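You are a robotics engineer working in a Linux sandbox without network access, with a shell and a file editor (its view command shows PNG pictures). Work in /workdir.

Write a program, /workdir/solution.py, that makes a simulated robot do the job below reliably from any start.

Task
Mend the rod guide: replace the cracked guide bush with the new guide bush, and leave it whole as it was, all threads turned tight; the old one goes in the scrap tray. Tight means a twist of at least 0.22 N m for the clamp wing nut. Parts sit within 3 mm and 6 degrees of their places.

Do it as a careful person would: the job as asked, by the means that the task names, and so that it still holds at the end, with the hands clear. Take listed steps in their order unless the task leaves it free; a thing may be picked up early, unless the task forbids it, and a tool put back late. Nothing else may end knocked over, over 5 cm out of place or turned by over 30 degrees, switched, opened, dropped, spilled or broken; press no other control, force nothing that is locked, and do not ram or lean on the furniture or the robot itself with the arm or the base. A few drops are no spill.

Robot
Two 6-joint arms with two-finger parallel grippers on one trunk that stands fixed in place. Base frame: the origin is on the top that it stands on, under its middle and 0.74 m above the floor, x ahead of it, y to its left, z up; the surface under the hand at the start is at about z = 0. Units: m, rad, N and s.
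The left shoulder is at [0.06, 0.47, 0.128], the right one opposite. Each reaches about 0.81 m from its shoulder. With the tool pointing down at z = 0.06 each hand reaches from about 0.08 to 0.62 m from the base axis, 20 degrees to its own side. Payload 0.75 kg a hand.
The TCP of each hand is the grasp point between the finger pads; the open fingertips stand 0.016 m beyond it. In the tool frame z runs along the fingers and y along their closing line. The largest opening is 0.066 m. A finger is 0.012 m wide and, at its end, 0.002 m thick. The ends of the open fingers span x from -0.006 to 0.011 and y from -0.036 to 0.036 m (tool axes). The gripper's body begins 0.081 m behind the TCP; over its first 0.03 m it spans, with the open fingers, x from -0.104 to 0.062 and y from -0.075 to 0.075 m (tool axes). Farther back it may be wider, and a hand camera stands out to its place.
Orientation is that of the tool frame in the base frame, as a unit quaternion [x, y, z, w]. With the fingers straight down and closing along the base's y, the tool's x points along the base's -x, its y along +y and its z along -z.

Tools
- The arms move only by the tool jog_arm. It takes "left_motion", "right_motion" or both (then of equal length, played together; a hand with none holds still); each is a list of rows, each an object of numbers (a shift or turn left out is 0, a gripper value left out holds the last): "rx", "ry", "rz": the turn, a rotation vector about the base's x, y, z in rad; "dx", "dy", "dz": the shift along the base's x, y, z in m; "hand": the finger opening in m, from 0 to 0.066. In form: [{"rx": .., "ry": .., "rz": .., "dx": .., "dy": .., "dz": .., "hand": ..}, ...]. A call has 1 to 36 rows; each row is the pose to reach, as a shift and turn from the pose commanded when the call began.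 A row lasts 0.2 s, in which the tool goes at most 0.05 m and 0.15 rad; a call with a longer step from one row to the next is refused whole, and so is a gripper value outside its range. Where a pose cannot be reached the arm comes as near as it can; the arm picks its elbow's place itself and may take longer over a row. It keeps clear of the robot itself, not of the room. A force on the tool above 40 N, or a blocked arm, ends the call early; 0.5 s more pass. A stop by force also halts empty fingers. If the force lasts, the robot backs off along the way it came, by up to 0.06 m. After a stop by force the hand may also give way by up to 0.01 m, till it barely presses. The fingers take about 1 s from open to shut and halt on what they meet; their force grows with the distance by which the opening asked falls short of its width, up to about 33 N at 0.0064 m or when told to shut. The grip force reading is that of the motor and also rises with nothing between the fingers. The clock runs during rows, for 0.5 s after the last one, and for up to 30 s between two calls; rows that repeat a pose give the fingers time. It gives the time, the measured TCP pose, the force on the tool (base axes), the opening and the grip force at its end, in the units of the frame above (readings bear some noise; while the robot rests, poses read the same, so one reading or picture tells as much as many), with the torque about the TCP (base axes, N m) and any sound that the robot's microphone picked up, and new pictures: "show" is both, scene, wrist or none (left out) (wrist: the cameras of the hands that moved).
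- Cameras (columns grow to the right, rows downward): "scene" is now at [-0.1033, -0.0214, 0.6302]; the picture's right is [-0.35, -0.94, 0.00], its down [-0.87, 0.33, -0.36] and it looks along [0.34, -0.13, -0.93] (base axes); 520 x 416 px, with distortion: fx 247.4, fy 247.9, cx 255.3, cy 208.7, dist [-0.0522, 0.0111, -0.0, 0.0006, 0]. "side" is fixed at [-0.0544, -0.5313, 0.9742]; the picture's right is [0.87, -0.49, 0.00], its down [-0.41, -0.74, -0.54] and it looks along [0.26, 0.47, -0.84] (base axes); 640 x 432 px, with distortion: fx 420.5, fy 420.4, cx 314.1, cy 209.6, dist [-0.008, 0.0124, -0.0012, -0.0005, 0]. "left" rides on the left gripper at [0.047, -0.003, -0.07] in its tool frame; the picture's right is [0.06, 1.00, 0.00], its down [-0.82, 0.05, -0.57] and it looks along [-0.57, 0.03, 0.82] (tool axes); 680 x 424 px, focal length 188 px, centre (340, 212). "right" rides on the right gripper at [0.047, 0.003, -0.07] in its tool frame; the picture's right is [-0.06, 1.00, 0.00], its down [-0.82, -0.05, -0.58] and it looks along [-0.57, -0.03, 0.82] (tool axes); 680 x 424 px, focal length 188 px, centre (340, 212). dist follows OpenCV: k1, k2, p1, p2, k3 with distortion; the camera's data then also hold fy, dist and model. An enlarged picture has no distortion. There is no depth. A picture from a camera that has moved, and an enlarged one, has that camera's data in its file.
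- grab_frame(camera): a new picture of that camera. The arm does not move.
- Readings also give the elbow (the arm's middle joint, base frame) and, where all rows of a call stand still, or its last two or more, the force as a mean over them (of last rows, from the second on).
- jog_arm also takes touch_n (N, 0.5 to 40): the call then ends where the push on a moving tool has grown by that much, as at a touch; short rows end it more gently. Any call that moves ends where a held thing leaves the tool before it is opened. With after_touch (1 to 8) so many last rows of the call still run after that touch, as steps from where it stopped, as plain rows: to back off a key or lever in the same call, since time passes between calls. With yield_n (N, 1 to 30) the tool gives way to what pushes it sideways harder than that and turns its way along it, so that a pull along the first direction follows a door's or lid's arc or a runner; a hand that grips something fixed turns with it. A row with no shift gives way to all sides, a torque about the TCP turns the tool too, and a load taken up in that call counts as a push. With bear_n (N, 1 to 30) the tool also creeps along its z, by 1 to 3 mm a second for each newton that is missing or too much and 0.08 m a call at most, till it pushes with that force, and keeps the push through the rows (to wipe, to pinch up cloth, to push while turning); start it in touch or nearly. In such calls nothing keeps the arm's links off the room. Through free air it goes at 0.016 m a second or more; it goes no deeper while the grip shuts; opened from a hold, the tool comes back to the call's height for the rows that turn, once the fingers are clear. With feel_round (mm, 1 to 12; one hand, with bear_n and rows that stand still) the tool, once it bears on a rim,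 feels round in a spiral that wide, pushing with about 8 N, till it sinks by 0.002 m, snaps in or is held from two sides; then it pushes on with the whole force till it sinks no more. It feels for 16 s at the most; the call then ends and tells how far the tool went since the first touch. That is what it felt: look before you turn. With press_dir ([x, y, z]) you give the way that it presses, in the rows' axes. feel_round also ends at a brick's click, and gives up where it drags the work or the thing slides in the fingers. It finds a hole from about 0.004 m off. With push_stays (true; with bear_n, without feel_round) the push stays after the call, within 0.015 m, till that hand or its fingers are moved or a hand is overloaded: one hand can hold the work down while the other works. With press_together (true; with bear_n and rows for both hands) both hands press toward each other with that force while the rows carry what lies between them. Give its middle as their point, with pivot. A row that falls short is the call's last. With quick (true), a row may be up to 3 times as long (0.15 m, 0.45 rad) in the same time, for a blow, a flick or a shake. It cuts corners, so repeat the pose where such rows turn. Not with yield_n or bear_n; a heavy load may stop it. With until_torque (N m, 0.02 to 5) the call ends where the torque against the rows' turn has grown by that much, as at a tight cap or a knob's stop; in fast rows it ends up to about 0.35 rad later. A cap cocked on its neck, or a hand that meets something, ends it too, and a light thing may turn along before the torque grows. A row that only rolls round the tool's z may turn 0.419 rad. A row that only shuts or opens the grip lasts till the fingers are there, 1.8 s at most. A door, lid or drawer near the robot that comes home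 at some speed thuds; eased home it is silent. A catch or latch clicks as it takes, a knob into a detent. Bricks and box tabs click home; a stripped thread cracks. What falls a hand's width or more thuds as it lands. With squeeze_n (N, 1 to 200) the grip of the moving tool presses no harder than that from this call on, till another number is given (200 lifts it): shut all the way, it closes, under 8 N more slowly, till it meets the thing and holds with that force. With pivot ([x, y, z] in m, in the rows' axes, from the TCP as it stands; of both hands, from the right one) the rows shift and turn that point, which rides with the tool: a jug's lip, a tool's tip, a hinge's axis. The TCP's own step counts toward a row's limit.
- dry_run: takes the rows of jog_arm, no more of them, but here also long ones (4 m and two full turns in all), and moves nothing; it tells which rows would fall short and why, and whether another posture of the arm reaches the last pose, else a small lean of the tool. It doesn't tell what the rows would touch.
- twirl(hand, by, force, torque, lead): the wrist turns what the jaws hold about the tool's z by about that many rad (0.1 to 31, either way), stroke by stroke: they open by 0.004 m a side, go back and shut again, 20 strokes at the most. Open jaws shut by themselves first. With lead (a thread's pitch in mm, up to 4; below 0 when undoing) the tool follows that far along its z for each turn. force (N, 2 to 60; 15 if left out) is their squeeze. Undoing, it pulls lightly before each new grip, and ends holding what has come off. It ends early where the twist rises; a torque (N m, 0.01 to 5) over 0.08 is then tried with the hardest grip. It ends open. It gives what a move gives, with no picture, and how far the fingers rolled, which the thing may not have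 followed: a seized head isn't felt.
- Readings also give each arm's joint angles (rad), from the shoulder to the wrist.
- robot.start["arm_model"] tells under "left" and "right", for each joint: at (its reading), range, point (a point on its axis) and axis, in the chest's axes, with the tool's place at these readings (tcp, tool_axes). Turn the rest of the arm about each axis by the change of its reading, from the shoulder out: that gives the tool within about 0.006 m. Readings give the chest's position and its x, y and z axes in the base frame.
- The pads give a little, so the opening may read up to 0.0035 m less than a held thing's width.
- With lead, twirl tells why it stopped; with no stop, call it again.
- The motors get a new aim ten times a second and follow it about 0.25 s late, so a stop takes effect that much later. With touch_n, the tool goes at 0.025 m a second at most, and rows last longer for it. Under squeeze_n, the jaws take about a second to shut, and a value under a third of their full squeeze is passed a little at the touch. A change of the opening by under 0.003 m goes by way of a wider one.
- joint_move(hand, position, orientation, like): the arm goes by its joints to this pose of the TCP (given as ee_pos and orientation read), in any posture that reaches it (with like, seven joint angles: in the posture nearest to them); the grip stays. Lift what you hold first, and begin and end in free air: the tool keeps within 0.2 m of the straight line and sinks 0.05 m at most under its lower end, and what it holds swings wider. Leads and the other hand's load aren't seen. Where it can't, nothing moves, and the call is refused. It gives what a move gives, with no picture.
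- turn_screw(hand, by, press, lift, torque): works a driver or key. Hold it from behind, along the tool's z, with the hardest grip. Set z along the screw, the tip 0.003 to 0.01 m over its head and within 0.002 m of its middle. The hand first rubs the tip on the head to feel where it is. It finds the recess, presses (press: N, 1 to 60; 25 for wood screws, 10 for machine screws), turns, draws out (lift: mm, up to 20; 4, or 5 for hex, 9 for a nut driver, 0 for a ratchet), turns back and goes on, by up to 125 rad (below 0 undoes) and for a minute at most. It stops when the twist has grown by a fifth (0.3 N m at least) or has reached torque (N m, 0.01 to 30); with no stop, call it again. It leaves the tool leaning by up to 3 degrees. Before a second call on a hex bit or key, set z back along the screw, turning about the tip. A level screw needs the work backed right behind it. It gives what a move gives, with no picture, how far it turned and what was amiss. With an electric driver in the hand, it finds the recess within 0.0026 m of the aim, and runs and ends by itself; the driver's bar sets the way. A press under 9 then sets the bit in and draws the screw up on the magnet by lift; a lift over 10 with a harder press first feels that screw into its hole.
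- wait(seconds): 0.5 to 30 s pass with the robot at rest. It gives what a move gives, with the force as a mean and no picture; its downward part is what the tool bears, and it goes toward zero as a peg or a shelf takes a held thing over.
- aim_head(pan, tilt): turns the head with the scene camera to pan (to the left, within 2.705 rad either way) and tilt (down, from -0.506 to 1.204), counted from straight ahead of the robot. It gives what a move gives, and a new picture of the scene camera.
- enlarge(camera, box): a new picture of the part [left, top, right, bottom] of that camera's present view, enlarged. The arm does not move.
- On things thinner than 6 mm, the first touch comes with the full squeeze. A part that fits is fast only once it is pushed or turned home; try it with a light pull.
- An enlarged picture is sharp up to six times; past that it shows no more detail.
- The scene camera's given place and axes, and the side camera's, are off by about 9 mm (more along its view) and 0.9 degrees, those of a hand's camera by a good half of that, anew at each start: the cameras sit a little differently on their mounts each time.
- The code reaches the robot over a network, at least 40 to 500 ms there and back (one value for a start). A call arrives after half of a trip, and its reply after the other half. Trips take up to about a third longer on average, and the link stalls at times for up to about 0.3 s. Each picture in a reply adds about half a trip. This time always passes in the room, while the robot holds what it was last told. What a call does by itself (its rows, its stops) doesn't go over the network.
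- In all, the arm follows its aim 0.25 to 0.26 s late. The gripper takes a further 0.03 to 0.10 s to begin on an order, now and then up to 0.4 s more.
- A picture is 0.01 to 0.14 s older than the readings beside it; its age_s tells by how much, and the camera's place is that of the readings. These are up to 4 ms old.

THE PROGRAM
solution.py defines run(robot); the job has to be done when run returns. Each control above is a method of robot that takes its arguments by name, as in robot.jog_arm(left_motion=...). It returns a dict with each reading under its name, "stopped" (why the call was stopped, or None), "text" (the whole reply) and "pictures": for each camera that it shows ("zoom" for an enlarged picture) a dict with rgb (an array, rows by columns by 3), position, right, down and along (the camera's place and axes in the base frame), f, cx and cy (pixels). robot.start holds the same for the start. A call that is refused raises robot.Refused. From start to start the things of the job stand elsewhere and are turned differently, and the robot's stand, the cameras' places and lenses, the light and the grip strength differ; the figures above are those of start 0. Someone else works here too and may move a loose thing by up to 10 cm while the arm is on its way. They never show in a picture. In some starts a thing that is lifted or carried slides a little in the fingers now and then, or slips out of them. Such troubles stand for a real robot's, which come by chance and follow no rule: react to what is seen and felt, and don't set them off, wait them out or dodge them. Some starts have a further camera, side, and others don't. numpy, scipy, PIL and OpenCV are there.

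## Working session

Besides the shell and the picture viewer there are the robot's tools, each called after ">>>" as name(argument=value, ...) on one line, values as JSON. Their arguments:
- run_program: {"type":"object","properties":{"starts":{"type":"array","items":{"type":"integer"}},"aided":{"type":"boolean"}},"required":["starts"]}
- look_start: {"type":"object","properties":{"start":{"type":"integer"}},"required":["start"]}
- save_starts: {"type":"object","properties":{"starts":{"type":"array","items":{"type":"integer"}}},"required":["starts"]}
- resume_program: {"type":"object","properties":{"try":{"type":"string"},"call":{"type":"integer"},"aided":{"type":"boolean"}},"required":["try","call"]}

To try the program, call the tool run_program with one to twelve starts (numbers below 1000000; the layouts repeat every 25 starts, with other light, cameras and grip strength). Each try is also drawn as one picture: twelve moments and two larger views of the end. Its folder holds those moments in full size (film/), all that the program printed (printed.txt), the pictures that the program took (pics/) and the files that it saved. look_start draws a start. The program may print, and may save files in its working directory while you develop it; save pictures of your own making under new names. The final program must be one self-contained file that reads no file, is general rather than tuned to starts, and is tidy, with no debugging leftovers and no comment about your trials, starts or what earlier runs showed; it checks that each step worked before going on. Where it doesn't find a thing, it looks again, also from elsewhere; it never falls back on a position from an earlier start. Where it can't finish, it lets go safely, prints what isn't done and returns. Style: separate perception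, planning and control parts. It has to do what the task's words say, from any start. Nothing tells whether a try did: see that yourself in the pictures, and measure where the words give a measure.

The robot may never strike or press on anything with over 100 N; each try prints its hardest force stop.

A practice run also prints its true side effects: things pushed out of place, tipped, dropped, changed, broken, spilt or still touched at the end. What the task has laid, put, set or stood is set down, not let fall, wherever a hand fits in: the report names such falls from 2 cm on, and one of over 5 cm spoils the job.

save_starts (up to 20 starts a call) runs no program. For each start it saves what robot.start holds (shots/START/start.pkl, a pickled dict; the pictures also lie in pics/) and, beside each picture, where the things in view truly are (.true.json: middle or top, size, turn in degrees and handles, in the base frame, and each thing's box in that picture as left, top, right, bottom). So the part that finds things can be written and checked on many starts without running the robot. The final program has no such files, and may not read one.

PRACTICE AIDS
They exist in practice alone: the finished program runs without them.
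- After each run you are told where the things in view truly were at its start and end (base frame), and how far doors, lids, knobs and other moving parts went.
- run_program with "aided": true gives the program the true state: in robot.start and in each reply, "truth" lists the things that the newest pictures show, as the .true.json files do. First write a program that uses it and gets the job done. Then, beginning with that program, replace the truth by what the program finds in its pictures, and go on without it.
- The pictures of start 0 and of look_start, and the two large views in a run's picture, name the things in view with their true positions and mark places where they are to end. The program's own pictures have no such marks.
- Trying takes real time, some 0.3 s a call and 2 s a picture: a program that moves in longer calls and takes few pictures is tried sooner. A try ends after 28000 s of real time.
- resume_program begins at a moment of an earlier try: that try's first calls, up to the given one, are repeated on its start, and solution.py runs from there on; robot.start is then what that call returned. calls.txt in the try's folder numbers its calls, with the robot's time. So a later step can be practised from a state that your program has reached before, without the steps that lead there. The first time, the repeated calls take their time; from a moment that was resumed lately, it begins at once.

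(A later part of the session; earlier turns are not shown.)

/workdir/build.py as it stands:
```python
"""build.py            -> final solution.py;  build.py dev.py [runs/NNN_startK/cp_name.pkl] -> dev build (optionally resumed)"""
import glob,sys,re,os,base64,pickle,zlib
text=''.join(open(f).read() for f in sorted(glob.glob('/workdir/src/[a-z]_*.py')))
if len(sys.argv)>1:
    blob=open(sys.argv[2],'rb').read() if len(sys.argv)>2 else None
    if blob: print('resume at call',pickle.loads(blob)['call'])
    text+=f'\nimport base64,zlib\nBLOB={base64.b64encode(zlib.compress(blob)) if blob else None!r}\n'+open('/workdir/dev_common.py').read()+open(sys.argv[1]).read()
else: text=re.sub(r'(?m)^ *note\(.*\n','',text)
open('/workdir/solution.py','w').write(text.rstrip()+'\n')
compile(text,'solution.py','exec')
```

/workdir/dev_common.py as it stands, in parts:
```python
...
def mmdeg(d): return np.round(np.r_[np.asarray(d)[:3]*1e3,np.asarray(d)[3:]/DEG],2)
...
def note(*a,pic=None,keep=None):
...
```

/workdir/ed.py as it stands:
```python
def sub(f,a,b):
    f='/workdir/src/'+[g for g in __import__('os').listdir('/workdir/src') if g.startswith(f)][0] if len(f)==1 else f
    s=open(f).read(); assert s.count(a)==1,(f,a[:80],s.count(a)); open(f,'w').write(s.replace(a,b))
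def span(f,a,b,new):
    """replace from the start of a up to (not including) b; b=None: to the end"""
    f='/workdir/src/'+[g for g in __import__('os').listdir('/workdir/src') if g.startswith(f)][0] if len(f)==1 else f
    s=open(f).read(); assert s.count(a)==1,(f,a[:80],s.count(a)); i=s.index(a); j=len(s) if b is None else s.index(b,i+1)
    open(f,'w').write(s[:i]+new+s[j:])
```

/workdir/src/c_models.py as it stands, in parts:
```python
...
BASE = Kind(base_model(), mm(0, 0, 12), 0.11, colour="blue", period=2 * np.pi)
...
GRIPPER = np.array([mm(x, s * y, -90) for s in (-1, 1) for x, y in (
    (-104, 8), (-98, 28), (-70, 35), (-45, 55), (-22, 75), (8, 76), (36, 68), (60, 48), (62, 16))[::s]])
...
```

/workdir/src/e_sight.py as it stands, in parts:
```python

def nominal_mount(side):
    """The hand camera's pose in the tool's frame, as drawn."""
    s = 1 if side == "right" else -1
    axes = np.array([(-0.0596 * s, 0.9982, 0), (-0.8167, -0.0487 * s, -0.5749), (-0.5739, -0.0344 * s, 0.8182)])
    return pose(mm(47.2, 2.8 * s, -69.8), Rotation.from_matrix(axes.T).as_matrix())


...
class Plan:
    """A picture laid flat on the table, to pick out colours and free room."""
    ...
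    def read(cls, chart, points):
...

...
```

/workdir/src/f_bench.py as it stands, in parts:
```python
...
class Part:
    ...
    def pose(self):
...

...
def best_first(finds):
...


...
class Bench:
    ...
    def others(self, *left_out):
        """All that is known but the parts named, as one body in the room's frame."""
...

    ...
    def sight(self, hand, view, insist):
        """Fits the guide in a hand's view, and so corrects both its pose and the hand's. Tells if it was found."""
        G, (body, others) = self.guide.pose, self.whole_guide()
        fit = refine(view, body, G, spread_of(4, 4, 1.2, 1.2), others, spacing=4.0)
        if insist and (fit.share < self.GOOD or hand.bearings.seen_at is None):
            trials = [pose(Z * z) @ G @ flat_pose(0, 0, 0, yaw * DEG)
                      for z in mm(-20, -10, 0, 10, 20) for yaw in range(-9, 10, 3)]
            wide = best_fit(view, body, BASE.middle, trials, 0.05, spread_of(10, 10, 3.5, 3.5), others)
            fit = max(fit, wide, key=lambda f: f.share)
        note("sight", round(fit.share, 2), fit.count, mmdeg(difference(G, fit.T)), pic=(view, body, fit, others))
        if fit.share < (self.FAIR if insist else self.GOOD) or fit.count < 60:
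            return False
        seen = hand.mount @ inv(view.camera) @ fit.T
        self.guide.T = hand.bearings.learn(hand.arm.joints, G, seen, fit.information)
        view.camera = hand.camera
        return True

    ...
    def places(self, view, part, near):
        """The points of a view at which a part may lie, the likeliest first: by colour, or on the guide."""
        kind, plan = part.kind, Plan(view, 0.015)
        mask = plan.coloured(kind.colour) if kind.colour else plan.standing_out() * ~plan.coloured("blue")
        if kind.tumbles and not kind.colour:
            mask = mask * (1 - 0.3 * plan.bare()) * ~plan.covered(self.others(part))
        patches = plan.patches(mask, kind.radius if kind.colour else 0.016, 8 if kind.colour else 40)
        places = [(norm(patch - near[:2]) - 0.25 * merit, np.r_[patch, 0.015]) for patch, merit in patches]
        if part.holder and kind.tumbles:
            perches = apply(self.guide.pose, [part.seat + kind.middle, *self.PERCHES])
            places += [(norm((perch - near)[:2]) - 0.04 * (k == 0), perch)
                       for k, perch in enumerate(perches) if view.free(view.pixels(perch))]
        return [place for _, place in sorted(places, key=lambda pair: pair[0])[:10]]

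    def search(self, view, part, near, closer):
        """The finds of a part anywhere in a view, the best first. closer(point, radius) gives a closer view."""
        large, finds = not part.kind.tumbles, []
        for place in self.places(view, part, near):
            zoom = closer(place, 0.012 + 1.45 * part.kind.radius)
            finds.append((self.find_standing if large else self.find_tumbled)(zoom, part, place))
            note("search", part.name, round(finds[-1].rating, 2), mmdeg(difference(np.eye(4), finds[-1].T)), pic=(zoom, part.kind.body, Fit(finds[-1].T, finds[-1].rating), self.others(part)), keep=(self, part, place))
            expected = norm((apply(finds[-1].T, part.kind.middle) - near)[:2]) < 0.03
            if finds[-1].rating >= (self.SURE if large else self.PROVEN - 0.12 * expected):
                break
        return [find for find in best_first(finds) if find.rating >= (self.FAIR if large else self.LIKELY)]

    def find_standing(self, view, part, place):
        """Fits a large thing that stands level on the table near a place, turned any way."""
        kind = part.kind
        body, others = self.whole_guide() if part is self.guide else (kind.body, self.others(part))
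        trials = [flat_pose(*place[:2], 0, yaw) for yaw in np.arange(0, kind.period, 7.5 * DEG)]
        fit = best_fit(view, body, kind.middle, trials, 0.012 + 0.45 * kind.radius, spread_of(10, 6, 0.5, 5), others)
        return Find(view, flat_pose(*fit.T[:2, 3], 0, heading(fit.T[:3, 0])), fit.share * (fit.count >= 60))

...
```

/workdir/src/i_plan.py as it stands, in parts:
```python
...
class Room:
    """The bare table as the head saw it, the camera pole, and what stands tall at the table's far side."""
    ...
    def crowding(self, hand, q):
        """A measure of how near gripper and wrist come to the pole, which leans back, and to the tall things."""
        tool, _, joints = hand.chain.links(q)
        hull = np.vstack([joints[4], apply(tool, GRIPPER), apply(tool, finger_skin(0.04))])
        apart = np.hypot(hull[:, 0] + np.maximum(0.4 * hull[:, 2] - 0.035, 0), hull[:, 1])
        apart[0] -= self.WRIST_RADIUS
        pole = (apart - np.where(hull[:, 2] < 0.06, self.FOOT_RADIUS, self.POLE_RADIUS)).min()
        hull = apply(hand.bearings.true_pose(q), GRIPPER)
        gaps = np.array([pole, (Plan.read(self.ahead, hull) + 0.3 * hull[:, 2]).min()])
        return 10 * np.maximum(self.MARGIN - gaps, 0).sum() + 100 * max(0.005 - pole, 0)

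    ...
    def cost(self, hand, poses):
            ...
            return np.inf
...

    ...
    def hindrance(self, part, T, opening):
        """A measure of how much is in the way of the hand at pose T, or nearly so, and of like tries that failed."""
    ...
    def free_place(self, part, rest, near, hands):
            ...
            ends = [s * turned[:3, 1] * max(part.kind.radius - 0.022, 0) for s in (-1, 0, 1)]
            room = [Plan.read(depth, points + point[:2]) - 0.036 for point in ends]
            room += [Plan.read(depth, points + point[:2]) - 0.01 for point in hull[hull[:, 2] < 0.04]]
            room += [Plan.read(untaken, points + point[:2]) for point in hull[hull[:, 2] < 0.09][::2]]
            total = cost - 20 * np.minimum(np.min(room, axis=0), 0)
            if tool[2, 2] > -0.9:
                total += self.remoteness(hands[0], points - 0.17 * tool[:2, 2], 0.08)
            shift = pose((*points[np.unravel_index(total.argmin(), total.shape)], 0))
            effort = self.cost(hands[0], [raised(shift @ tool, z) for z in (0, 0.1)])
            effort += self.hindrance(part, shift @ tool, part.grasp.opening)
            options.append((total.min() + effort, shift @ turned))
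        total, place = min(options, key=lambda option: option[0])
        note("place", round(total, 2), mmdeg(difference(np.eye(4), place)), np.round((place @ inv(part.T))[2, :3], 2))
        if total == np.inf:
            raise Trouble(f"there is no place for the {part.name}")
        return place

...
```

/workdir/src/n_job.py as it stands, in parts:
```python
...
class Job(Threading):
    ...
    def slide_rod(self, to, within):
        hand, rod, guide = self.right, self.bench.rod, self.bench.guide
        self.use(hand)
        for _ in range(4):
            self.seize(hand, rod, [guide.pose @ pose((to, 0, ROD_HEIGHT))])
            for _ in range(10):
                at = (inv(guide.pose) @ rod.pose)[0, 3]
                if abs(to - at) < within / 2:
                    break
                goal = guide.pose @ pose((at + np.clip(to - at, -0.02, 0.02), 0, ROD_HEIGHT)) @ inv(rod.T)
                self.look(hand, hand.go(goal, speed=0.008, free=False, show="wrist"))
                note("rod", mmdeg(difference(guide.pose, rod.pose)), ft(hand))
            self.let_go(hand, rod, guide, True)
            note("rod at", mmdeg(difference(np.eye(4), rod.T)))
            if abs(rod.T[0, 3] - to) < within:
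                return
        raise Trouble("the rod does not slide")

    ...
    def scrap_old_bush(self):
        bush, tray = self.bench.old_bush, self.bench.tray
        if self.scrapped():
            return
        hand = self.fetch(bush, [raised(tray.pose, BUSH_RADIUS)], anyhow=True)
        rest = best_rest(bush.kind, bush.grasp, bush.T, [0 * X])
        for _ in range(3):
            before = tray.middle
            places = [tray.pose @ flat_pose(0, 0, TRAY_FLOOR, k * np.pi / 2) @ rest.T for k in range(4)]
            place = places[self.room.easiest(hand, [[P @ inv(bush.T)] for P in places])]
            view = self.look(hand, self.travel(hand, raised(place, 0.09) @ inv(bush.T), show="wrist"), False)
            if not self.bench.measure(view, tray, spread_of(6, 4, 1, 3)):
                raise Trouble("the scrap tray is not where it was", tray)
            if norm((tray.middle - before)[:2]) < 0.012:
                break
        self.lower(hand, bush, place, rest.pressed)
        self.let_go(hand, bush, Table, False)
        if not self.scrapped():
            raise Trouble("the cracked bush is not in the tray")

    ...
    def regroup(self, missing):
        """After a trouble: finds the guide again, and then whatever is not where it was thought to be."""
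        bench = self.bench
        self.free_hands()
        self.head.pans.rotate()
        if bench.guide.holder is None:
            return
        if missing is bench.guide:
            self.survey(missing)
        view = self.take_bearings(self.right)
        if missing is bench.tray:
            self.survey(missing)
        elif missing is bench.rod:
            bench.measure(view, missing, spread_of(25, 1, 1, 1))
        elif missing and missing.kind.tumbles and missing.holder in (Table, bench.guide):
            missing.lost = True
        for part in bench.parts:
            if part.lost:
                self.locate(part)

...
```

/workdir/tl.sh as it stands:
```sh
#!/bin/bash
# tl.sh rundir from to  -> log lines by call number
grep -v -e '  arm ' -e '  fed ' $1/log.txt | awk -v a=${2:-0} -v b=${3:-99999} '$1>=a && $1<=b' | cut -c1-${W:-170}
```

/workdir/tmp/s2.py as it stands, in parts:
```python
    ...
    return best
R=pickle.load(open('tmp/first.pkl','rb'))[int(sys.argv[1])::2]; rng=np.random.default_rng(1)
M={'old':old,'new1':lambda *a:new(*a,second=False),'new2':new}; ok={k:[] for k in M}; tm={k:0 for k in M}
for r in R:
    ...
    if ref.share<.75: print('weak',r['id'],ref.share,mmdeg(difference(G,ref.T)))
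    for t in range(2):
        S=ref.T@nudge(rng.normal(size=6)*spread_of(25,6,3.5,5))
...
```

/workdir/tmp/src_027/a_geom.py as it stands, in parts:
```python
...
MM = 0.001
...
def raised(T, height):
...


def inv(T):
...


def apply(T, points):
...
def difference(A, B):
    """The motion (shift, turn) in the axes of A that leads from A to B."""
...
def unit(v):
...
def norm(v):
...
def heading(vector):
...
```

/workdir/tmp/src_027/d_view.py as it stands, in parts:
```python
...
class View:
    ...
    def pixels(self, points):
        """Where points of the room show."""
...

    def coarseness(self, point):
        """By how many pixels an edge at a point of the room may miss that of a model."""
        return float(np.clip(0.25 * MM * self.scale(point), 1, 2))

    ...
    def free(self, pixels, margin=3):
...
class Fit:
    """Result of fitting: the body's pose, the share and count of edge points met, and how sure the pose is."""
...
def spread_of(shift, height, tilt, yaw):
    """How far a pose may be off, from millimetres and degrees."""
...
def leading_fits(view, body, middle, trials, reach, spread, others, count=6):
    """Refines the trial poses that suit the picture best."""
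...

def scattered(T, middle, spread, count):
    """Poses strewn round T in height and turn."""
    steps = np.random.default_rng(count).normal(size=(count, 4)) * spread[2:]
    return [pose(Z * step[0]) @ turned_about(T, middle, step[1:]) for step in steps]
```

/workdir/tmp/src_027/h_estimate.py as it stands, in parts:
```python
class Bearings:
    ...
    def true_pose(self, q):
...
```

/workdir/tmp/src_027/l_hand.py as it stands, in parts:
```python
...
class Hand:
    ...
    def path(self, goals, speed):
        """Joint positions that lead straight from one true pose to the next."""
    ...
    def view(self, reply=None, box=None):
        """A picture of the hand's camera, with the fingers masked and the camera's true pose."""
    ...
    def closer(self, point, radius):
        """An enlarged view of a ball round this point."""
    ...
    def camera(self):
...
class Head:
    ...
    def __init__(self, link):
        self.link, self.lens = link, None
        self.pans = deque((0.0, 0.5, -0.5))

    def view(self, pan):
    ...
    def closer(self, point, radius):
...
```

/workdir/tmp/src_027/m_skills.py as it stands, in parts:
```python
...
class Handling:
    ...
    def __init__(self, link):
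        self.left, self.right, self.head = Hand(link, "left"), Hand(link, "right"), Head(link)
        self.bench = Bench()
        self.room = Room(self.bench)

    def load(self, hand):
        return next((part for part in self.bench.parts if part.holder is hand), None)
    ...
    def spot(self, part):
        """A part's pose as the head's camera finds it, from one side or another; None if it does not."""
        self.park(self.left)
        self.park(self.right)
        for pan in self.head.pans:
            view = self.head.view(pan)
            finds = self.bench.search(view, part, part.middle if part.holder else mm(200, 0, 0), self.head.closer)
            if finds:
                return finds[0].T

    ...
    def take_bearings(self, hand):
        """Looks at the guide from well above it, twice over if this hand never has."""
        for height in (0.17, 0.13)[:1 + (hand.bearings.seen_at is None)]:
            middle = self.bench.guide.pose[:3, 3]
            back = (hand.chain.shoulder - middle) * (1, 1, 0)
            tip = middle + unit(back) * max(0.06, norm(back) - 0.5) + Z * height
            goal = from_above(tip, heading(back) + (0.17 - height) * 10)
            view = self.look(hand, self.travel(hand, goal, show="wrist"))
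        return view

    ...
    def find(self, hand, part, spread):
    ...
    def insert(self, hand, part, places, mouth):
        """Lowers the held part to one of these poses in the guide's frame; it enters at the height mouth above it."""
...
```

View /workdir/tmp/m.png

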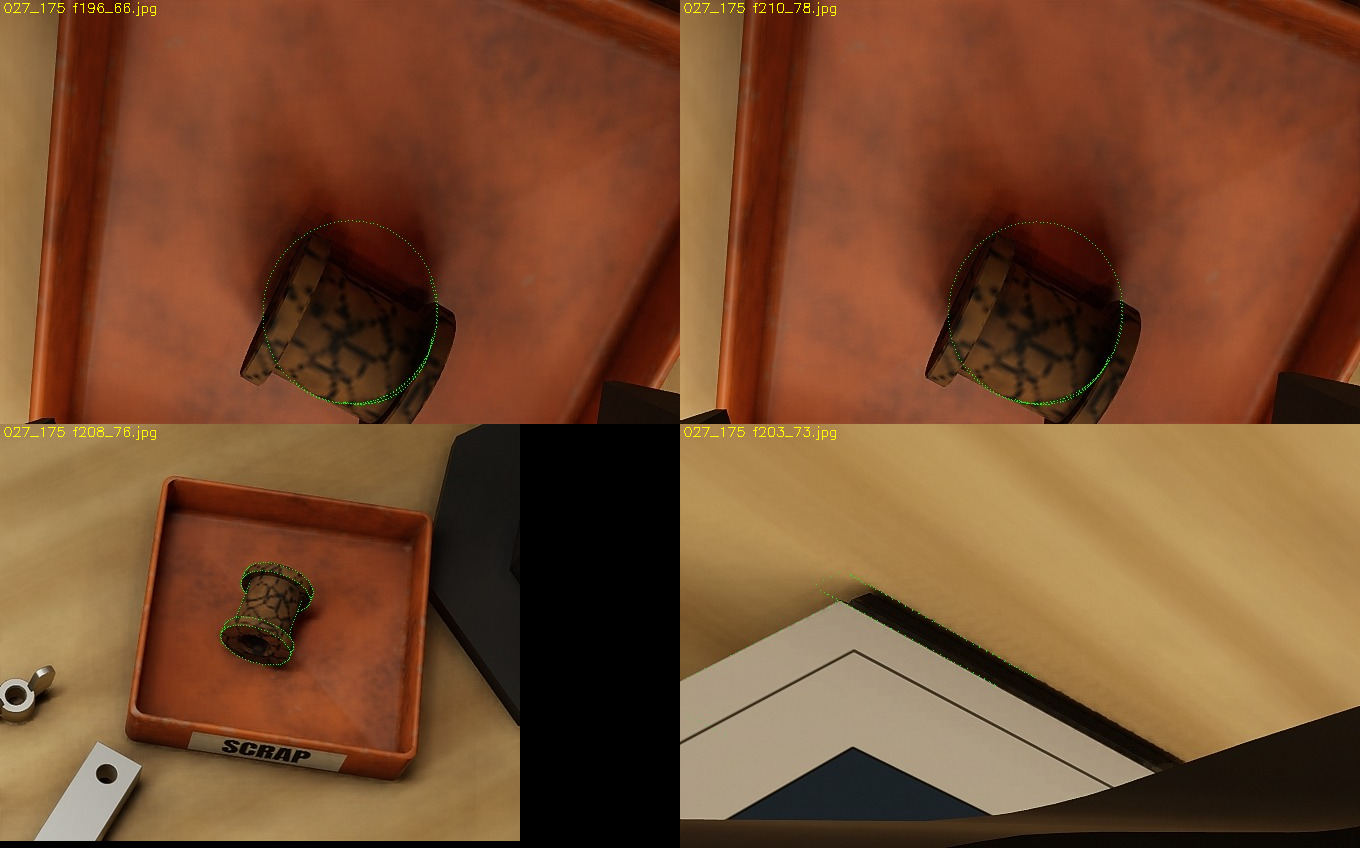

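```bash
cd /workdir; W=330 ./tl.sh runs/027_start182 134 146; echo; W=330 ./tl.sh runs/027_start185 205 216; echo;  W=200 ./tl.sh runs/027_start186 174 193; cat hist.py; grep -h "force stop" runs/027_*/printed.txt | head
```

```text
134 seize clamp True ([-1.6, -1.2, 0.6], [-0.06, -0.08, -0.01], 0.0231, 25.3)
135 go right [1.09 0.24 -1.82 -0.13 -0.01 -0.02]
136 go right [0.35 0.52 -3.3 0.02 -0.03 -0.06]
137 go right [0.2 0.45 -3.02 0.04 0.09 0.22]
138 go right [0.23 0.08 -2.2 -0.02 0.03 0.14]
139 go right [0.25 0.29 -3.24 0 0.01 -0.08]
140 go right [0.19 0.31 -2.79 -0.14 0.03 0.32]
141 go right [0.48 1.72 -2 0.1 0.03 -0.07]
142 go right [0.45 1.12 -3.79 -0.2 0.09 0.15]
142 feed 3.8 -0.0 ([2.9, 7.2, -0.9], [0.05, 0.14, 0.04], 0.0231, 25.3)
143 measure clamp 0.78 223 [0.07 -0.06 -0.25 0.12 -0.89 -0.07]
143 held clamp [0.37 0.08 -2.01 0.08 -0.85 0.02] 23.1
143 rest False 0.34 [0 0 1 0]
143 place 0.25 [204 -222 0 0 0 -0] [0 0.01 -1]
144 STOP stopped in row 10 (right hand): the held thing left the tool; the commanded pose is now the measured one ['left_gripper_force: 0.1', 'right_width: 0.0', 'right_gripper_force: 19.6', 'stopped in row 10 (right hand): the held thing left the tool; the commanded pose is now the measured one']
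144 TROUBLE the right arm was stopped (stopped in row 10 (right hand): the held thing left the tool; the commanded pose is now the measured one)

205 trim [-0.8 0.48 -0.26 0.12 0.24 -0.18]
206 seize new bush True ([0.1, 0.4, 0.2], [0.07, -0.11, 0.05], 0.0345, 31.9)
207 go left [0.82 -0.48 1.51 -0.23 -0.21 -0.13]
208 go left [-1.12 -0.31 1.46 -0.11 0.21 -0.33]
208 feed -1.5 -0.0 ([-0.4, -0.1, -0.9], [0.06, -0.05, 0.06], 0.0345, 31.7)
209 measure new bush 0.97 409 [-0.51 -0.72 -1.12 -0.02 -0.01 0.02]
209 held new bush [-0.19 0.46 -0.88 0 -0.11 0.17] 34.5
210 STOP None ['left_gripper_force: 32.0', "left hand out of reach, approached as far as the arm can: row 13 (row 13: the arm would meet the robot's body; short by 0.007 m and 0.122 rad)", 'right_width: 0.0496', 'right_gripper_force: 0.0']
210 TROUBLE the left arm was stopped (out of reach)
211 go left [1.67 -1.96 -0.63 0.09 -0.1 0.36]
213 go left [2.78 -3.27 -0.51 -0.02 0.25 0.41]
215 go right [3.89 -0.57 3.12 0.3 -0.14 -0.24]
215 sight 0.86 176 [-0.68 1.49 -2.15 0.3 0.3 -0.07]
216 go right [-0.86 -0.21 0.02 0.24 -0.17 0.08]

174 seize cracked bush True ([0.0, 1.7, -0.5], [0.17, 0.0, 0.07], 0.0348, 32.7)
175 go right [-0.57 0.22 -0.66 0.01 0.11 -0.06]
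176 go right [-0.21 0.26 -0.06 0.08 -0.01 0.25]
177 go right [-1.27 -0.73 -0.35 -0.11 0.26 0.18]
178 go right [-0.39 -0.47 -0.5 -0.14 0.03 0.25]
178 feed 0.5 -0.0 ([0.9, 0.8, -1.6], [-0.08, 0.09, 0.04], 0.0348, 33.3)
179 measure cracked bush 0.85 356 [-0.26 -0.08 0.1 -0.14 -0.21 0.03]
179 held cracked bush [-0.03 -0.39 -1.02 -0 -1.03 -0.07] 34.8
180 go right [-0.45 0.02 -2.28 -0.45 0.73 0.1]
180 sight 0.86 107 [-0.48 -1.03 1.53 -0.21 0.09 0.17]
180 measure scrap tray 0.91 137 [7.8 6.45 -5.9 -1.48 1.47 -0.04]
181 go right [-0.67 0.38 0.45 -0.32 0.1 0.11]
181 sight 0.93 121 [0.39 0.49 0.83 -0.05 0.04 0.06]
182 measure cracked bush 0.82 345 [0.15 0.05 -0.1 -0.65 1.07 0.59]
182 held cracked bush [0.13 -0.34 -1.11 -0 0.04 0.51] 34.8
183 go right [0.22 -0.14 1.52 0.17 -0.13 0.39]
184 go right [-1.33 -0.25 -0.6 -0.1 0.07 0.39]
185 go right [0.26 0.8 1.52 0.19 -0.35 -0.07]
186 go right [1.37 1.85 6.16 0.7 -0.59 0.24]
187 feed -1.1 -7.3 ([0.9, 0.5, -2.1], [0.06, -0.17, 0.05], 0.0348, 33.3)
189 go right [-1.37 0.3 -0.02 0.24 -0.39 0.07]
189 sight 0.9 143 [0.98 -0.28 0.76 -0.16 0.09 0.01]
190 measure cracked bush 0.8 311 [-1.36 -3.89 -0.17 0.39 0.83 -0.07]
190 truth [('new guide', -152, 110, 17, -6, 0), ('shift rod', 94, -1, 40, -2, 3), ('bush clam', -9, -126, 9, 79, 0), ('clamp win', -156, 9, 12, -11, 0), ('clamp win', -57, 124, 12, -40, 0), ('cracked 
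190 ===== 6 fit the new bush 452.9
190 grasps right 0.03 (True, 35, ([ 0.  ,  0.03, -1.  ]))
190 grasps left 0.03 (True, 35, ([ 0.  ,  0.03, -1.  ]))
190 grasps right 0.04 (True, 35, ([ 0.  ,  0.03, -1.  ]))
191 go right [-0.01 0.95 7.26 0.63 -0.06 0.04]
191 sight 0.91 113 [2.37 -0.89 0.53 0.25 -0.64 0.02]
192 measure new bush 0.96 268 [-2.25 -1.62 -10.24 -6.99 2.55 -1.58]
192 grasps right 0.08 (True, 35, ([ 0.  , -0.01, -1.  ]))
193 go right [0.53 0.07 7.52 0.66 -0.12 0.02]
193 sight 0.94 150 [0.74 0.02 -0.24 0.54 -0.5 0.01]
"""hist.py rundir word : calls at which the true pose of matching things changed"""
import pickle,sys,numpy as np
L=pickle.load(open(sys.argv[1]+'/log.pkl','rb')); last={}; lo,hi=(int(sys.argv[3]),int(sys.argv[4])) if len(sys.argv)>3 else (0,99999); prev=None
for i,(n,k,r) in enumerate(L):
    s=sorted((t['name'][:12],tuple(np.round(np.array(t['centre'])*1e3).astype(int).tolist()),t['yaw'],t.get('tilt')) for t in r.get('truth') or [] if sys.argv[2] in t['name'] and 'centre' in t)
    new=[x for x in s if not any(x[0]==y[0] and np.abs(np.subtract(x[1],y[1])).max()<4 and abs((x[3] or 0)-(y[3] or 0))<15 for y in last.get('a',[]))]
    if new:
        last['a']=(last.get('a',[])+new)[-4:]
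        if lo<=i<=hi: print(i,n,new)
```

```bash
cd /workdir; cat > tmp/mv.py <<'E'
"""mv.py run word: calls at which a thing moved by >1.5 mm"""
import pickle,sys,glob,numpy as np
for run in sorted(glob.glob(f'runs/{sys.argv[1]}*')):
    L=pickle.load(open(run+'/log.pkl','rb')); last={}; out=[]
    for i,(n,k,r) in enumerate(L):
        for t in r.get('truth') or []:
            if 'centre' in t and any(w==t['name'] or (w in t['name'] and w!='rod guide') for w in sys.argv[2].split(',')):
                c=np.array(t['centre']); p=last.get(t['name'])
                if p is not None and np.abs(c-p[1]).max()>.0015: out.append((t['name'][-8:],p[0],i,np.round((c-p[1])*1e3).astype(int).tolist()))
                if p is None or np.abs(c-p[1]).max()>.0015: last[t['name']]=[i,c]
                else: p[0]=i
    print(run,out)
E
python3 tmp/mv.py 027 "tray,leaflet,board,rod guide"; python3 - <<'E'
import pickle,glob,numpy as np
for run in sorted(glob.glob('/workdir/runs/027*')):
    L=pickle.load(open(run+'/log.pkl','rb')); f=[(np.linalg.norm(r[f'{s}_contact_force']).round(),i,s[0]) for i,(n,k,r) in enumerate(L) for s in('left','right') if f'{s}_contact_force' in r]
    print(run[-3:],[(float(a),b,c) for a,b,c in sorted(f)[-4:]])
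E
```

```text
runs/027_start175 []
runs/027_start176 []
runs/027_start177 [(' leaflet', 108, 109, [6, 8, 0]), ('rap tray', 289, 290, [-2, 3, 0])]
runs/027_start178 []
runs/027_start179 []
runs/027_start180 []
runs/027_start181 []
runs/027_start182 [(' leaflet', 181, 182, [5, 1, 0])]
runs/027_start183 []
runs/027_start184 []
runs/027_start185 []
runs/027_start186 [('rap tray', 248, 249, [1, 10, 0])]
175 [(12.0, 118, 'r'), (14.0, 83, 'r'), (15.0, 126, 'r'), (19.0, 153, 'r')]
176 [(13.0, 74, 'r'), (13.0, 518, 'r'), (14.0, 349, 'r'), (15.0, 250, 'r')]
177 [(12.0, 97, 'r'), (12.0, 106, 'r'), (13.0, 98, 'r'), (13.0, 246, 'r')]
178 [(14.0, 112, 'r'), (14.0, 472, 'r'), (14.0, 529, 'r'), (15.0, 74, 'r')]
179 [(13.0, 67, 'r'), (18.0, 122, 'r'), (19.0, 150, 'r'), (20.0, 186, 'r')]
180 [(12.0, 201, 'l'), (12.0, 525, 'r'), (13.0, 122, 'r'), (25.0, 156, 'r')]
181 [(12.0, 285, 'r'), (12.0, 345, 'r'), (14.0, 22, 'r'), (21.0, 182, 'r')]
182 [(15.0, 101, 'r'), (16.0, 669, 'r'), (16.0, 674, 'r'), (20.0, 234, 'r')]
183 [(14.0, 89, 'r'), (14.0, 121, 'r'), (14.0, 334, 'r'), (17.0, 245, 'r')]
184 [(16.0, 24, 'r'), (16.0, 461, 'r'), (16.0, 483, 'r'), (17.0, 459, 'r')]
185 [(16.0, 314, 'r'), (17.0, 129, 'r'), (17.0, 318, 'r'), (19.0, 190, 'r')]
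186 [(16.0, 150, 'r'), (17.0, 193, 'r'), (17.0, 199, 'r'), (20.0, 186, 'r')]
```

```bash
cd /workdir; W=200 ./tl.sh runs/027_start177 98 114; echo; W=200 ./tl.sh runs/027_start182 171 187; python3 - <<'E'
import pickle,glob,numpy as np
from scipy.spatial.transform import Rotation as R
for run,a,b in(('177',104,112),('182',177,186)):
    L=pickle.load(open(f'/workdir/runs/027_start{run}/log.pkl','rb'))
    for i in range(a,b):
        n,k,r=L[i]; print(i,n,list(k)[:1],r.get('right_ee_pos'),np.round(R.from_quat(r['right_orientation']).as_matrix()[:,0],2) if 'right_orientation' in r else '',r.get('left_ee_pos'),[(t['centre'],t['yaw'],t.get('size')) for t in r.get('truth') or [] if 'leaflet' in t['name'] and 'centre' in t])
E
```

```text
98 go right [0.84 0.02 -3.15 -0.1 -0.14 -0.35]
99 go right [-0.54 -0.95 -2.63 -0.15 0.19 0.03]
99 feed 2.6 -0.0 ([-0.1, 6.2, -1.4], [-0.1, -0.04, 0.0], 0.0116, 32.5)
100 measure wing nut 0.8 169 [-1.76 -1.58 -0.61 -0.22 0.39 0.95]
100 held wing nut [-2.09 -0.84 -0.03 0.05 0.36 1.02] 11.6
100 rest True 0.91 [-0.25 -0.59 0.76 0.01]
100 place 0.26 [238.73 -204.07 5.76 -39.44 -25.71 107.4] [0 0.77 -0.64]
101 go right [1.5 -1.41 -0.99 -0.17 -0.1 -0.35]
101 sight 0.89 119 [1.24 -1.03 1.48 -0.86 0.22 -0.41]
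102 measure wing nut 0.81 210 [1.14 1.07 -0.01 0.43 0.03 -1.01]
102 held wing nut [-0.97 0.24 -0.05 0.47 0.4 0.01] 11.6
103 go right [0.76 0.18 -1.8 0.06 -0.23 0.05]
104 go right [0.61 -0.14 -0.79 0 -0.35 0]
105 go right [0.76 0.08 3.25 0.23 -0.23 -0.08]
106 go right [0.62 0.59 8.12 0.34 0.14 -0.05]
107 feed 0.3 -7.8 ([1.0, -0.4, 1.4], [-0.09, -0.08, 0.04], 0.0116, 32.8)
109 go right [0.96 -0.64 -0.36 -0.04 -0.16 -0.11]
110 go right [0.24 0.6 -0.36 -0.02 0.09 -0.08]
110 sight 0.83 206 [-1.3 -1.14 -0.68 -0.35 0.58 0.07]
111 search wing nut 0.62 [241.44 -202.2 -1.5 -0.25 -0.84 117.91]
112 go right [-0.02 -1.02 -2.86 -0.73 0.58 0.19]
112 sight 0.78 151 [-0.17 0.19 0.95 -0.17 -0.28 0.06]
113 confirm wing nut 0.62 [0.39 0.66 0.39 0.38 0.39 0.67 0.67] [240.14 -202.03 -1.28 0.29 0.04 -62.18]
113 grasps right 0.03 (True, 18, ([-0., -0., -1.]))
113 grasps left 1.75 (False, 4, ([-0.5 ,  0.  , -0.87]))
113 grasps right 0.03 (True, 18, ([-0., -0., -1.]))
114 go right [-0.91 1.13 -0.2 -0.01 0.14 -0.05]
114 sight 0.8 176 [-0.16 0.62 1.3 -0.56 0.08 -0.14]

171 go right [-0.3 0.13 -2.09 0.06 0.12 -0.22]
171 feed 2.1 -0.0 ([-0.6, 3.4, -2.2], [-0.04, -0.05, -0.07], 0.0232, 24.4)
172 measure clamp 0.91 226 [-0.62 -0.34 1.19 0.74 0.75 -0.39]
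172 held clamp [0.1 0.12 2.16 0.43 0.74 -0.34] 23.2
172 rest True 3.39 [-0.76 -0 -0.65 0.02]
172 place 0.43 [255.44 -317.96 20.27 163.54 0.65 -74.98] [-0 0.77 -0.64]
174 go right [0.26 0.69 0.23 0.1 -0.39 0.07]
174 sight 0.68 104 [-0.68 1.18 1.5 0.02 -0.03 0.86]
175 measure clamp 0.92 228 [0.07 0.14 -0.27 -1.29 -0.73 0.3]
175 held clamp [0.17 0.26 1.9 -0.86 0.01 -0.03] 23.2
176 go right [-0.37 0.02 -1.13 -0.26 -0.17 -0.03]
177 go right [0.71 0.12 -1.08 -0.33 -0.06 0.04]
178 go right [1.13 0.21 1.91 0.17 -0.04 -0.26]
179 go right [0.95 0.17 7.09 0.09 0.09 -0.27]
180 feed -0.2 -7.2 ([-2.1, -2.2, 0.4], [0.07, -0.05, -0.04], 0.0232, 24.8)
182 go right [1.6 0.32 1.39 0.1 -0.54 -0.03]
183 go right [0.2 -1.57 -0.35 -0.22 0.22 -0.12]
183 sight 0.97 29 [0.04 -0.13 0.08 0.04 -0 -0.09]
184 search clamp 0.6 [269.08 -318.28 10.14 -0.65 -85.69 0.38]
185 go right [0.32 -0.01 -2.5 -0.5 0.77 -0.34]
185 sight 0.86 59 [-0.71 -0.14 0.47 -0.64 -0.1 -0.01]
186 confirm clamp 0.6 [0.56 0.51 0.51 0.52 0.59 0.6 0.41] [269.36 -317.14 9.03 2.56 -89.19 -3.13]
186 grasps right 1.75 (False, 17, ([ 0.  ,  0.01, -1.  ]))
186 grasps left inf None
186 grasps right 1.75 (False, 17, ([ 0.  ,  0.01, -1.  ]))
187 go right [-0.17 -0.37 -0.77 -0.22 0.17 0.37]
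187 sight 0.87 204 [-0.5 0.75 1.97 -0.15 0.49 0.03]
104 jog_arm ['right_motion'] [0.2588, -0.2015, 0.0191] [ 0.03 -1.   -0.  ] [0.2009, 0.329, 0.2031] [([0.525, 0.006, 0.133], -105.0, [0.42, 0.193, 0.265])]
105 jog_arm ['right_motion'] [0.2589, -0.2012, 0.0178] [ 0.03 -1.   -0.01] [0.2009, 0.329, 0.2031] [([0.525, 0.006, 0.133], -105.0, [0.42, 0.193, 0.265])]
106 jog_arm ['right_motion'] [0.2588, -0.2008, 0.0175] [ 0.03 -1.   -0.01] [0.2009, 0.329, 0.2031] [([0.525, 0.006, 0.133], -105.0, [0.42, 0.193, 0.265])]
107 jog_arm ['right_motion'] [0.2588, -0.2007, 0.0176] [ 0.03 -1.   -0.01] [0.2009, 0.329, 0.2031] [([0.525, 0.006, 0.133], -105.0, [0.42, 0.193, 0.265])]
108 jog_arm ['right_motion'] [0.2592, -0.2006, 0.0171] [ 0.02 -1.   -0.01] [0.2009, 0.329, 0.2031] [([0.525, 0.006, 0.133], -105.0, [0.42, 0.193, 0.265])]
109 jog_arm ['right_motion'] [0.3056, -0.2005, 0.0566] [ 0.02 -1.   -0.01] [0.2009, 0.329, 0.2031] [([0.531, 0.014, 0.133], -104.0, [0.42, 0.193, 0.265])]
110 jog_arm ['right_motion'] [0.2396, -0.2135, 0.1147] [-0.51 -0.86 -0.01] [0.2009, 0.329, 0.2031] [([0.531, 0.014, 0.133], -104.0, [0.42, 0.193, 0.265])]
111 enlarge ['camera'] None  None [([0.531, 0.014, 0.133], -104.0, [0.42, 0.193, 0.265])]
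177 jog_arm ['right_motion'] [0.2639, -0.294, 0.0336] [-0.03 -1.   -0.03] [0.2022, 0.3299, 0.1992] [([0.479, -0.132, 0.133], -89.0, [0.42, 0.193, 0.265])]
178 jog_arm ['right_motion'] [0.2643, -0.294, 0.0312] [-0.04 -1.   -0.04] [0.2022, 0.3299, 0.1992] [([0.479, -0.132, 0.133], -89.0, [0.42, 0.193, 0.265])]
179 jog_arm ['right_motion'] [0.2643, -0.2939, 0.0311] [-0.04 -1.   -0.03] [0.2022, 0.3299, 0.1992] [([0.479, -0.132, 0.133], -89.0, [0.42, 0.193, 0.265])]
180 jog_arm ['right_motion'] [0.2644, -0.2939, 0.0312] [-0.04 -1.   -0.03] [0.2022, 0.3299, 0.1992] [([0.479, -0.132, 0.133], -89.0, [0.42, 0.193, 0.265])]
181 jog_arm ['right_motion'] [0.2642, -0.2939, 0.0315] [-0.04 -1.   -0.04] [0.2022, 0.3299, 0.1992] [([0.479, -0.132, 0.133], -89.0, [0.42, 0.193, 0.265])]
182 jog_arm ['right_motion'] [0.3108, -0.2941, 0.073] [-0.03 -1.   -0.04] [0.2022, 0.3299, 0.1992] [([0.484, -0.131, 0.133], -88.0, [0.42, 0.193, 0.265])]
183 jog_arm ['right_motion'] [0.2393, -0.3298, 0.1166] [-0.79 -0.61  0.01] [0.2022, 0.3299, 0.1992] [([0.484, -0.131, 0.133], -88.0, [0.42, 0.193, 0.265])]
184 enlarge ['camera'] None  None [([0.484, -0.131, 0.133], -88.0, [0.42, 0.193, 0.265])]
185 jog_arm ['right_motion'] [0.2499, -0.3281, 0.1144] [ 0.58 -0.81 -0.05] [0.2022, 0.3299, 0.1992] [([0.484, -0.131, 0.133], -88.0, [0.42, 0.193, 0.265])]
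```

```bash
cd /workdir; cat > tmp/e86.py <<'E'
import sys; sys.path.insert(0,'/workdir')
from ed import *
span('f','''        if insist and (fit.share < self.GOOD or hand.bearings.seen_at is None):''','''        note("sight"''','''        first = hand.bearings.seen_at is None
        if insist and (first or fit.share < self.GOOD):
            wide = wide_fit(view, body, BASE.middle, G, spread_of(30, 9, 3.5, 6) * (1 if first else 0.6), others)
            fit = max(fit, wide, key=lambda f: f.share)
''')
sub('d','''def nominal_mount(side):''','''''') if 0 else None
E
grep -n "def scattered" src/*.py; cat >> tmp/e86.py <<'E'
import glob
f=[g for g in glob.glob('/workdir/src/*.py') if 'def scattered' in open(g).read()][0]
sub(f,'''def nominal_mount(side):''','''def wide_fit(view, body, middle, T, spread, others):
    """Fits a body that may be far off pose T, by rounds of trials that close in on the best fit so far."""
    best = Fit(T)
    for share, reach, count in ((1, 2.7, 200), (0.5, 0.7, 70), (0.3, 0.4, 30)):
        trials = [best.T] + scattered(best.T, middle, share * spread, count)
        fits = leading_fits(view, body, middle, trials, reach * spread[0], spread_of(10, 10, 3.5, 3.5), others, 8)
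        best = max([best, *fits], key=lambda fit: fit.merit)
    return best


def nominal_mount(side):''')
span('f','''        if part.holder and kind.tumbles:
            perches''','''    def find_standing''','''        if part.holder and kind.tumbles:
            perches = apply(self.guide.pose, [part.seat + kind.middle, *self.PERCHES])
            places += [(norm((perch - near)[:2]) - 0.04 * (k == 0), perch) for k, perch in enumerate(perches)]
            places.append((0.0, near))
        return [place for _, place in sorted(places, key=lambda pair: pair[0]) if view.overlooks(place)][:10]

    def search(self, view, part, near, closer):
        """The finds of a part anywhere in a view, the best first. closer(point, radius) gives a closer view."""
        kind, finds = part.kind, []

        def places():
            """The likely places, and then those of the best finds so far, which may have been off centre."""
            yield from self.places(view, part, near)
            yield from [apply(find.T, kind.middle) for find in best_first(finds)[:2]]
        for place in places():
            zoom = closer(place, 0.016 + 1.45 * kind.radius)
            finds.append((self.find_tumbled if kind.tumbles else self.find_standing)(zoom, part, place))
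            note("search", part.name, round(finds[-1].rating, 2), mmdeg(difference(np.eye(4), finds[-1].T)), pic=(zoom, part.kind.body, Fit(finds[-1].T, finds[-1].rating), self.others(part)), keep=(self, part, place))
            expected = norm((apply(finds[-1].T, kind.middle) - near)[:2]) < 0.03
            if finds[-1].rating >= (self.PROVEN - 0.12 * expected if kind.tumbles else self.SURE):
                break
        return [find for find in best_first(finds) if find.rating >= (self.LIKELY if kind.tumbles else self.FAIR)]

''')
sub('d','''    def coarseness(self, point):''','''    def overlooks(self, point):
        """Whether a point of the room shows, and from well above."""
        return bool(self.free(self.pixels(point))) and unit(self.camera[:3, 3] - point)[2] > 0.57

    def coarseness(self, point):''')
sub('i','''        hull = apply(hand.bearings.true_pose(q), GRIPPER)
        gaps = np.array([pole, (Plan.read(self.ahead, hull) + 0.3 * hull[:, 2]).min()])
''','''        hull = apply(hand.bearings.true_pose(q) @ inv(tool), hull[:1 + len(GRIPPER)])
        before = Plan.read(self.ahead, hull) + 0.3 * hull[:, 2]
        before[0] -= self.WRIST_RADIUS
        gaps = np.array([pole, before.min()])
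''')
sub('i','''            effort = self.cost(hands[0], [raised(shift @ tool, z) for z in (0, 0.1)])
            effort += self.hindrance(part, shift @ tool, part.grasp.opening)
''','''            tool = shift @ tool
            effort = self.cost(hands[0], [tool, raised(tool, 0.1), tool @ pose(-Z * 0.06)])
            effort += self.hindrance(part, tool, part.grasp.opening)
''')
sub('l','''        self.link, self.lens = link, None
        self.pans = deque((0.0, 0.5, -0.5))
''','''        self.link, self.lens = link, None
''')
sub('m','''        self.room = Room(self.bench)
''','''        self.room = Room(self.bench)
        self.sides = deque((0.0, 0.5, -0.5))
''')
sub('m','for pan in self.head.pans:','for pan in self.sides:')
sub('m','heading(back) + (0.17 - height) * 10)','heading(back) + (0.17 - height) * 10 + self.sides[0])')
sub('n','self.head.pans.rotate()','self.sides.rotate()')
sub('n','''            for _ in range(10):
                at = (inv(guide.pose)''','''            for most in [4 * MM] + [0.02] * 10:
                at = (inv(guide.pose)''')
sub('n','np.clip(to - at, -0.02, 0.02)','np.clip(to - at, -most, most)')
E
python3 tmp/e86.py; python3 build.py; python3 chk.py; cat tmp/p4.py
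```

```text
src/d_view.py:246:def scattered(T, middle, spread, count):
unknown names ['wide_fit']
unknown attrs ['Refused']
unused []
long lines []
2269 lines
import sys; sys.path.insert(0,'/workdir')
from ds import *
import ds
def groups():
    out=[]
    for pat in('023_*','026_*'):
        R=[r for r in records(pat) if r['what']=='search' and r['kind'] in('NUT','CLAMP','OLD_BUSH')]
        for i,r in enumerate(R):
            if i and R[i-1]['run']==r['run'] and R[i-1]['call']==r['call']-1: out[-1][1].append(r['extra']); continue
            out.append((r,[r['extra']]))
    return out
res=[]; seen=set(); bad=[]
for r,old in groups():
    F=picfiles(r['run']); f=F.get(r['call']-1)
    if not f or 'zoom' in f: continue
    _,b,p=restore(r); v=View(loadpic(f)); v.camera=r['camera'].copy(); side=f.split('_')[-1][:-4]
    if side!='scene': block_fingers(v,nominal_mount(side),.066)
    twins=[q.middle for q in b.parts if q.kind is p.kind and q is not p and not q.lost]
    t=[t for t in trues(r) if all(norm(t[0]-m)>.012 for m in twins)]
    if len(t)!=1: continue
    m=t[0][0]
    if side=='scene': m=[np.array(x['centre']) for x in r['truth'] if WORD[r['kind']] in x['name'] and x.get('tilt')==t[0][1]][0]
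    key=(r['run'],side=='scene',tuple(np.round(m*100)),tuple(np.round(v.camera[:3,3]*50)))
    if key in seen or not v.free(v.pixels(m)) or b.others(p).hides(v.camera[:3,3],m[None]+Z*.004)[0]: continue
    seen.add(key); near=p.middle if side=='scene' else v.on_level(v.centre+(0,-60),0.015) if 0 else p.middle
    tol=.017 if r['kind']!='CLAMP' else .035
    def rank(P):
        d=[norm(v.pixels(x)-v.pixels(m))/v.scale(m) for x in P]; return next((i for i,x in enumerate(d) if x<tol),99)
    new=b.places(v,p,near); res.append((r['kind'],side=='scene',rank(old),rank(new),norm((m-near)[:2])))
    if '_start101' not in r['run'] and side!='scene' and rank(new)>9 and norm((m-near)[:2])<.15: bad.append((r['id'],v,new,m))
for kind in('NUT','CLAMP','OLD_BUSH'):
    for head in(False,True):
        a=np.array([x[2:] for x in res if x[0]==kind and x[1]==head and x[4]<.15])
        if len(a): print(kind,'head' if head else 'hand',len(a),'old top1/3/10',[(a[:,0]<k).sum() for k in(1,3,11)],'new',[(a[:,1]<k).sum() for k in(1,3,11)])
ims=[]
for i,v,new,m in bad[:12]:
    im=v.rgb.copy()
    for x in new: cv2.circle(im,tuple(v.pixels(x).astype(int)),3,(0,255,0),1)
    c=v.pixels(m); cv2.circle(im,tuple(c.astype(int)),int(.025*v.scale(m)),(255,0,255),1); h=int(.11*v.scale(m)); im=cv2.getRectSubPix(im,(int(h*1.6),h),tuple(map(float,c))); ims.append(cv2.resize(im,(680,424)))
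print(len(bad)); sheet(ims,'tmp/m.png',4,.5,[x[0] for x in bad])Traceback (most recent call last):
  File "/workdir/tmp/e86.py", line 11, in <module>
    sub(f,'''def nominal_mount(side):''','''def wide_fit(view, body, middle, T, spread, others):
    ~~~^^^^^^^^^^^^^^^^^^^^^^^^^^^^^^^^^^^^^^^^^^^^^^^^^^^^^^^^^^^^^^^^^^^^^^^^^^^^^^^^^^^^^^^^^
        """Fits a body that may be far off pose T, by rounds of trials that close in on the best fit so far."""
        ^^^^^^^^^^^^^^^^^^^^^^^^^^^^^^^^^^^^^^^^^^^^^^^^^^^^^^^^^^^^^^^^^^^^^^^^^^^^^^^^^^^^^^^^^^^^^^^^^^^^^^^
    ...<7 lines>...
    
    
    def nominal_mount(side):''')
    ^^^^^^^^^^^^^^^^^^^^^^^^^^^^
  File "/workdir/ed.py", line 3, in sub
    s=open(f).read(); assert s.count(a)==1,(f,a[:80],s.count(a)); open(f,'w').write(s.replace(a,b))
                             ^^^^^^^^^^^^^
AssertionError: ('/workdir/src/d_view.py', 'def nominal_mount(side):', 0)
```

```bash
cd /workdir; python3 - <<'E'
s=open('tmp/e86.py').read()
i=s.index("span('f','''        if insist and (fit.share"); j=s.index("span('f','''        if part.holder and kind.tumbles:")
new='''open('/workdir/src/d_view.py','a').write("""

def wide_fit(view, body, middle, T, spread, others):
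    \\"\\"\\"Fits a body that may be far off pose T, by rounds of trials that close in on the best fit so far.\\"\\"\\"
    best = Fit(T)
    for share, reach, count in ((1, 2.7, 200), (0.5, 0.7, 70), (0.3, 0.4, 30)):
        trials = [best.T] + scattered(best.T, middle, share * spread, count)
        fits = leading_fits(view, body, middle, trials, reach * spread[0], spread_of(10, 10, 3.5, 3.5), others, 8)
        best = max([best, *fits], key=lambda fit: fit.merit)
    return best
""")
'''
open('tmp/e86b.py','w').write(s[:i]+new+s[j:])
E
python3 tmp/e86b.py; python3 build.py; python3 chk.py; tail -22 src/d_view.py; head -5 src/e_sight.py; python3 - <<'E'
s=open('/workdir/tmp/s2.py').read()
s=s.replace("M={'old':old,'new1':lambda *a:new(*a,second=False),'new2':new}","M={'wide':lambda v,b,G,o:wide_fit(v,b,BASE.middle,G,spread_of(30,9,3.5,6),o)}").replace('default_rng(1)','default_rng(2+int(sys.argv[1]))').replace('range(2):','range(3):')
open('/workdir/tmp/s2.py','w').write(s)
E
(timeout 560 python3 tmp/s2.py 0 > tmp/o0.txt 2>&1 & timeout 560 python3 tmp/s2.py 1 > tmp/o1.txt 2>&1; wait); cat tmp/o0.txt tmp/o1.txt
```

```text
unknown names []
unknown attrs ['Refused']
unused []
long lines []
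2291 lines

def depth_reversed(view, T, middle):
    """The pose at which a body that is its own mirror image in y has the same silhouette, near and far exchanged."""
    ray = unit(apply(T, middle) - view.camera[:3, 3])
    rotation = (np.eye(3) - 2 * np.outer(ray, ray)) @ T[:3, :3] * (1, -1, 1)
    return pose(apply(T, middle) - rotation @ middle, rotation)


def scattered(T, middle, spread, count):
    """Poses strewn round T in height and turn."""
    steps = np.random.default_rng(count).normal(size=(count, 4)) * spread[2:]
    return [pose(Z * step[0]) @ turned_about(T, middle, step[1:]) for step in steps]


def wide_fit(view, body, middle, T, spread, others):
    """Fits a body that may be far off pose T, by rounds of trials that close in on the best fit so far."""
    best = Fit(T)
    for share, reach, count in ((1, 2.7, 200), (0.5, 0.7, 70), (0.3, 0.4, 30)):
        trials = [best.T] + scattered(best.T, middle, share * spread, count)
        fits = leading_fits(view, body, middle, trials, reach * spread[0], spread_of(10, 10, 3.5, 3.5), others, 8)
        best = max([best, *fits], key=lambda fit: fit.merit)
    return best


def nominal_mount(side):
    """The hand camera's pose in the tool's frame, as drawn."""
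    s = 1 if side == "right" else -1
{'wide': (63, 63, 3.1)}
{'wide': (60, 60, 2.6)}
```

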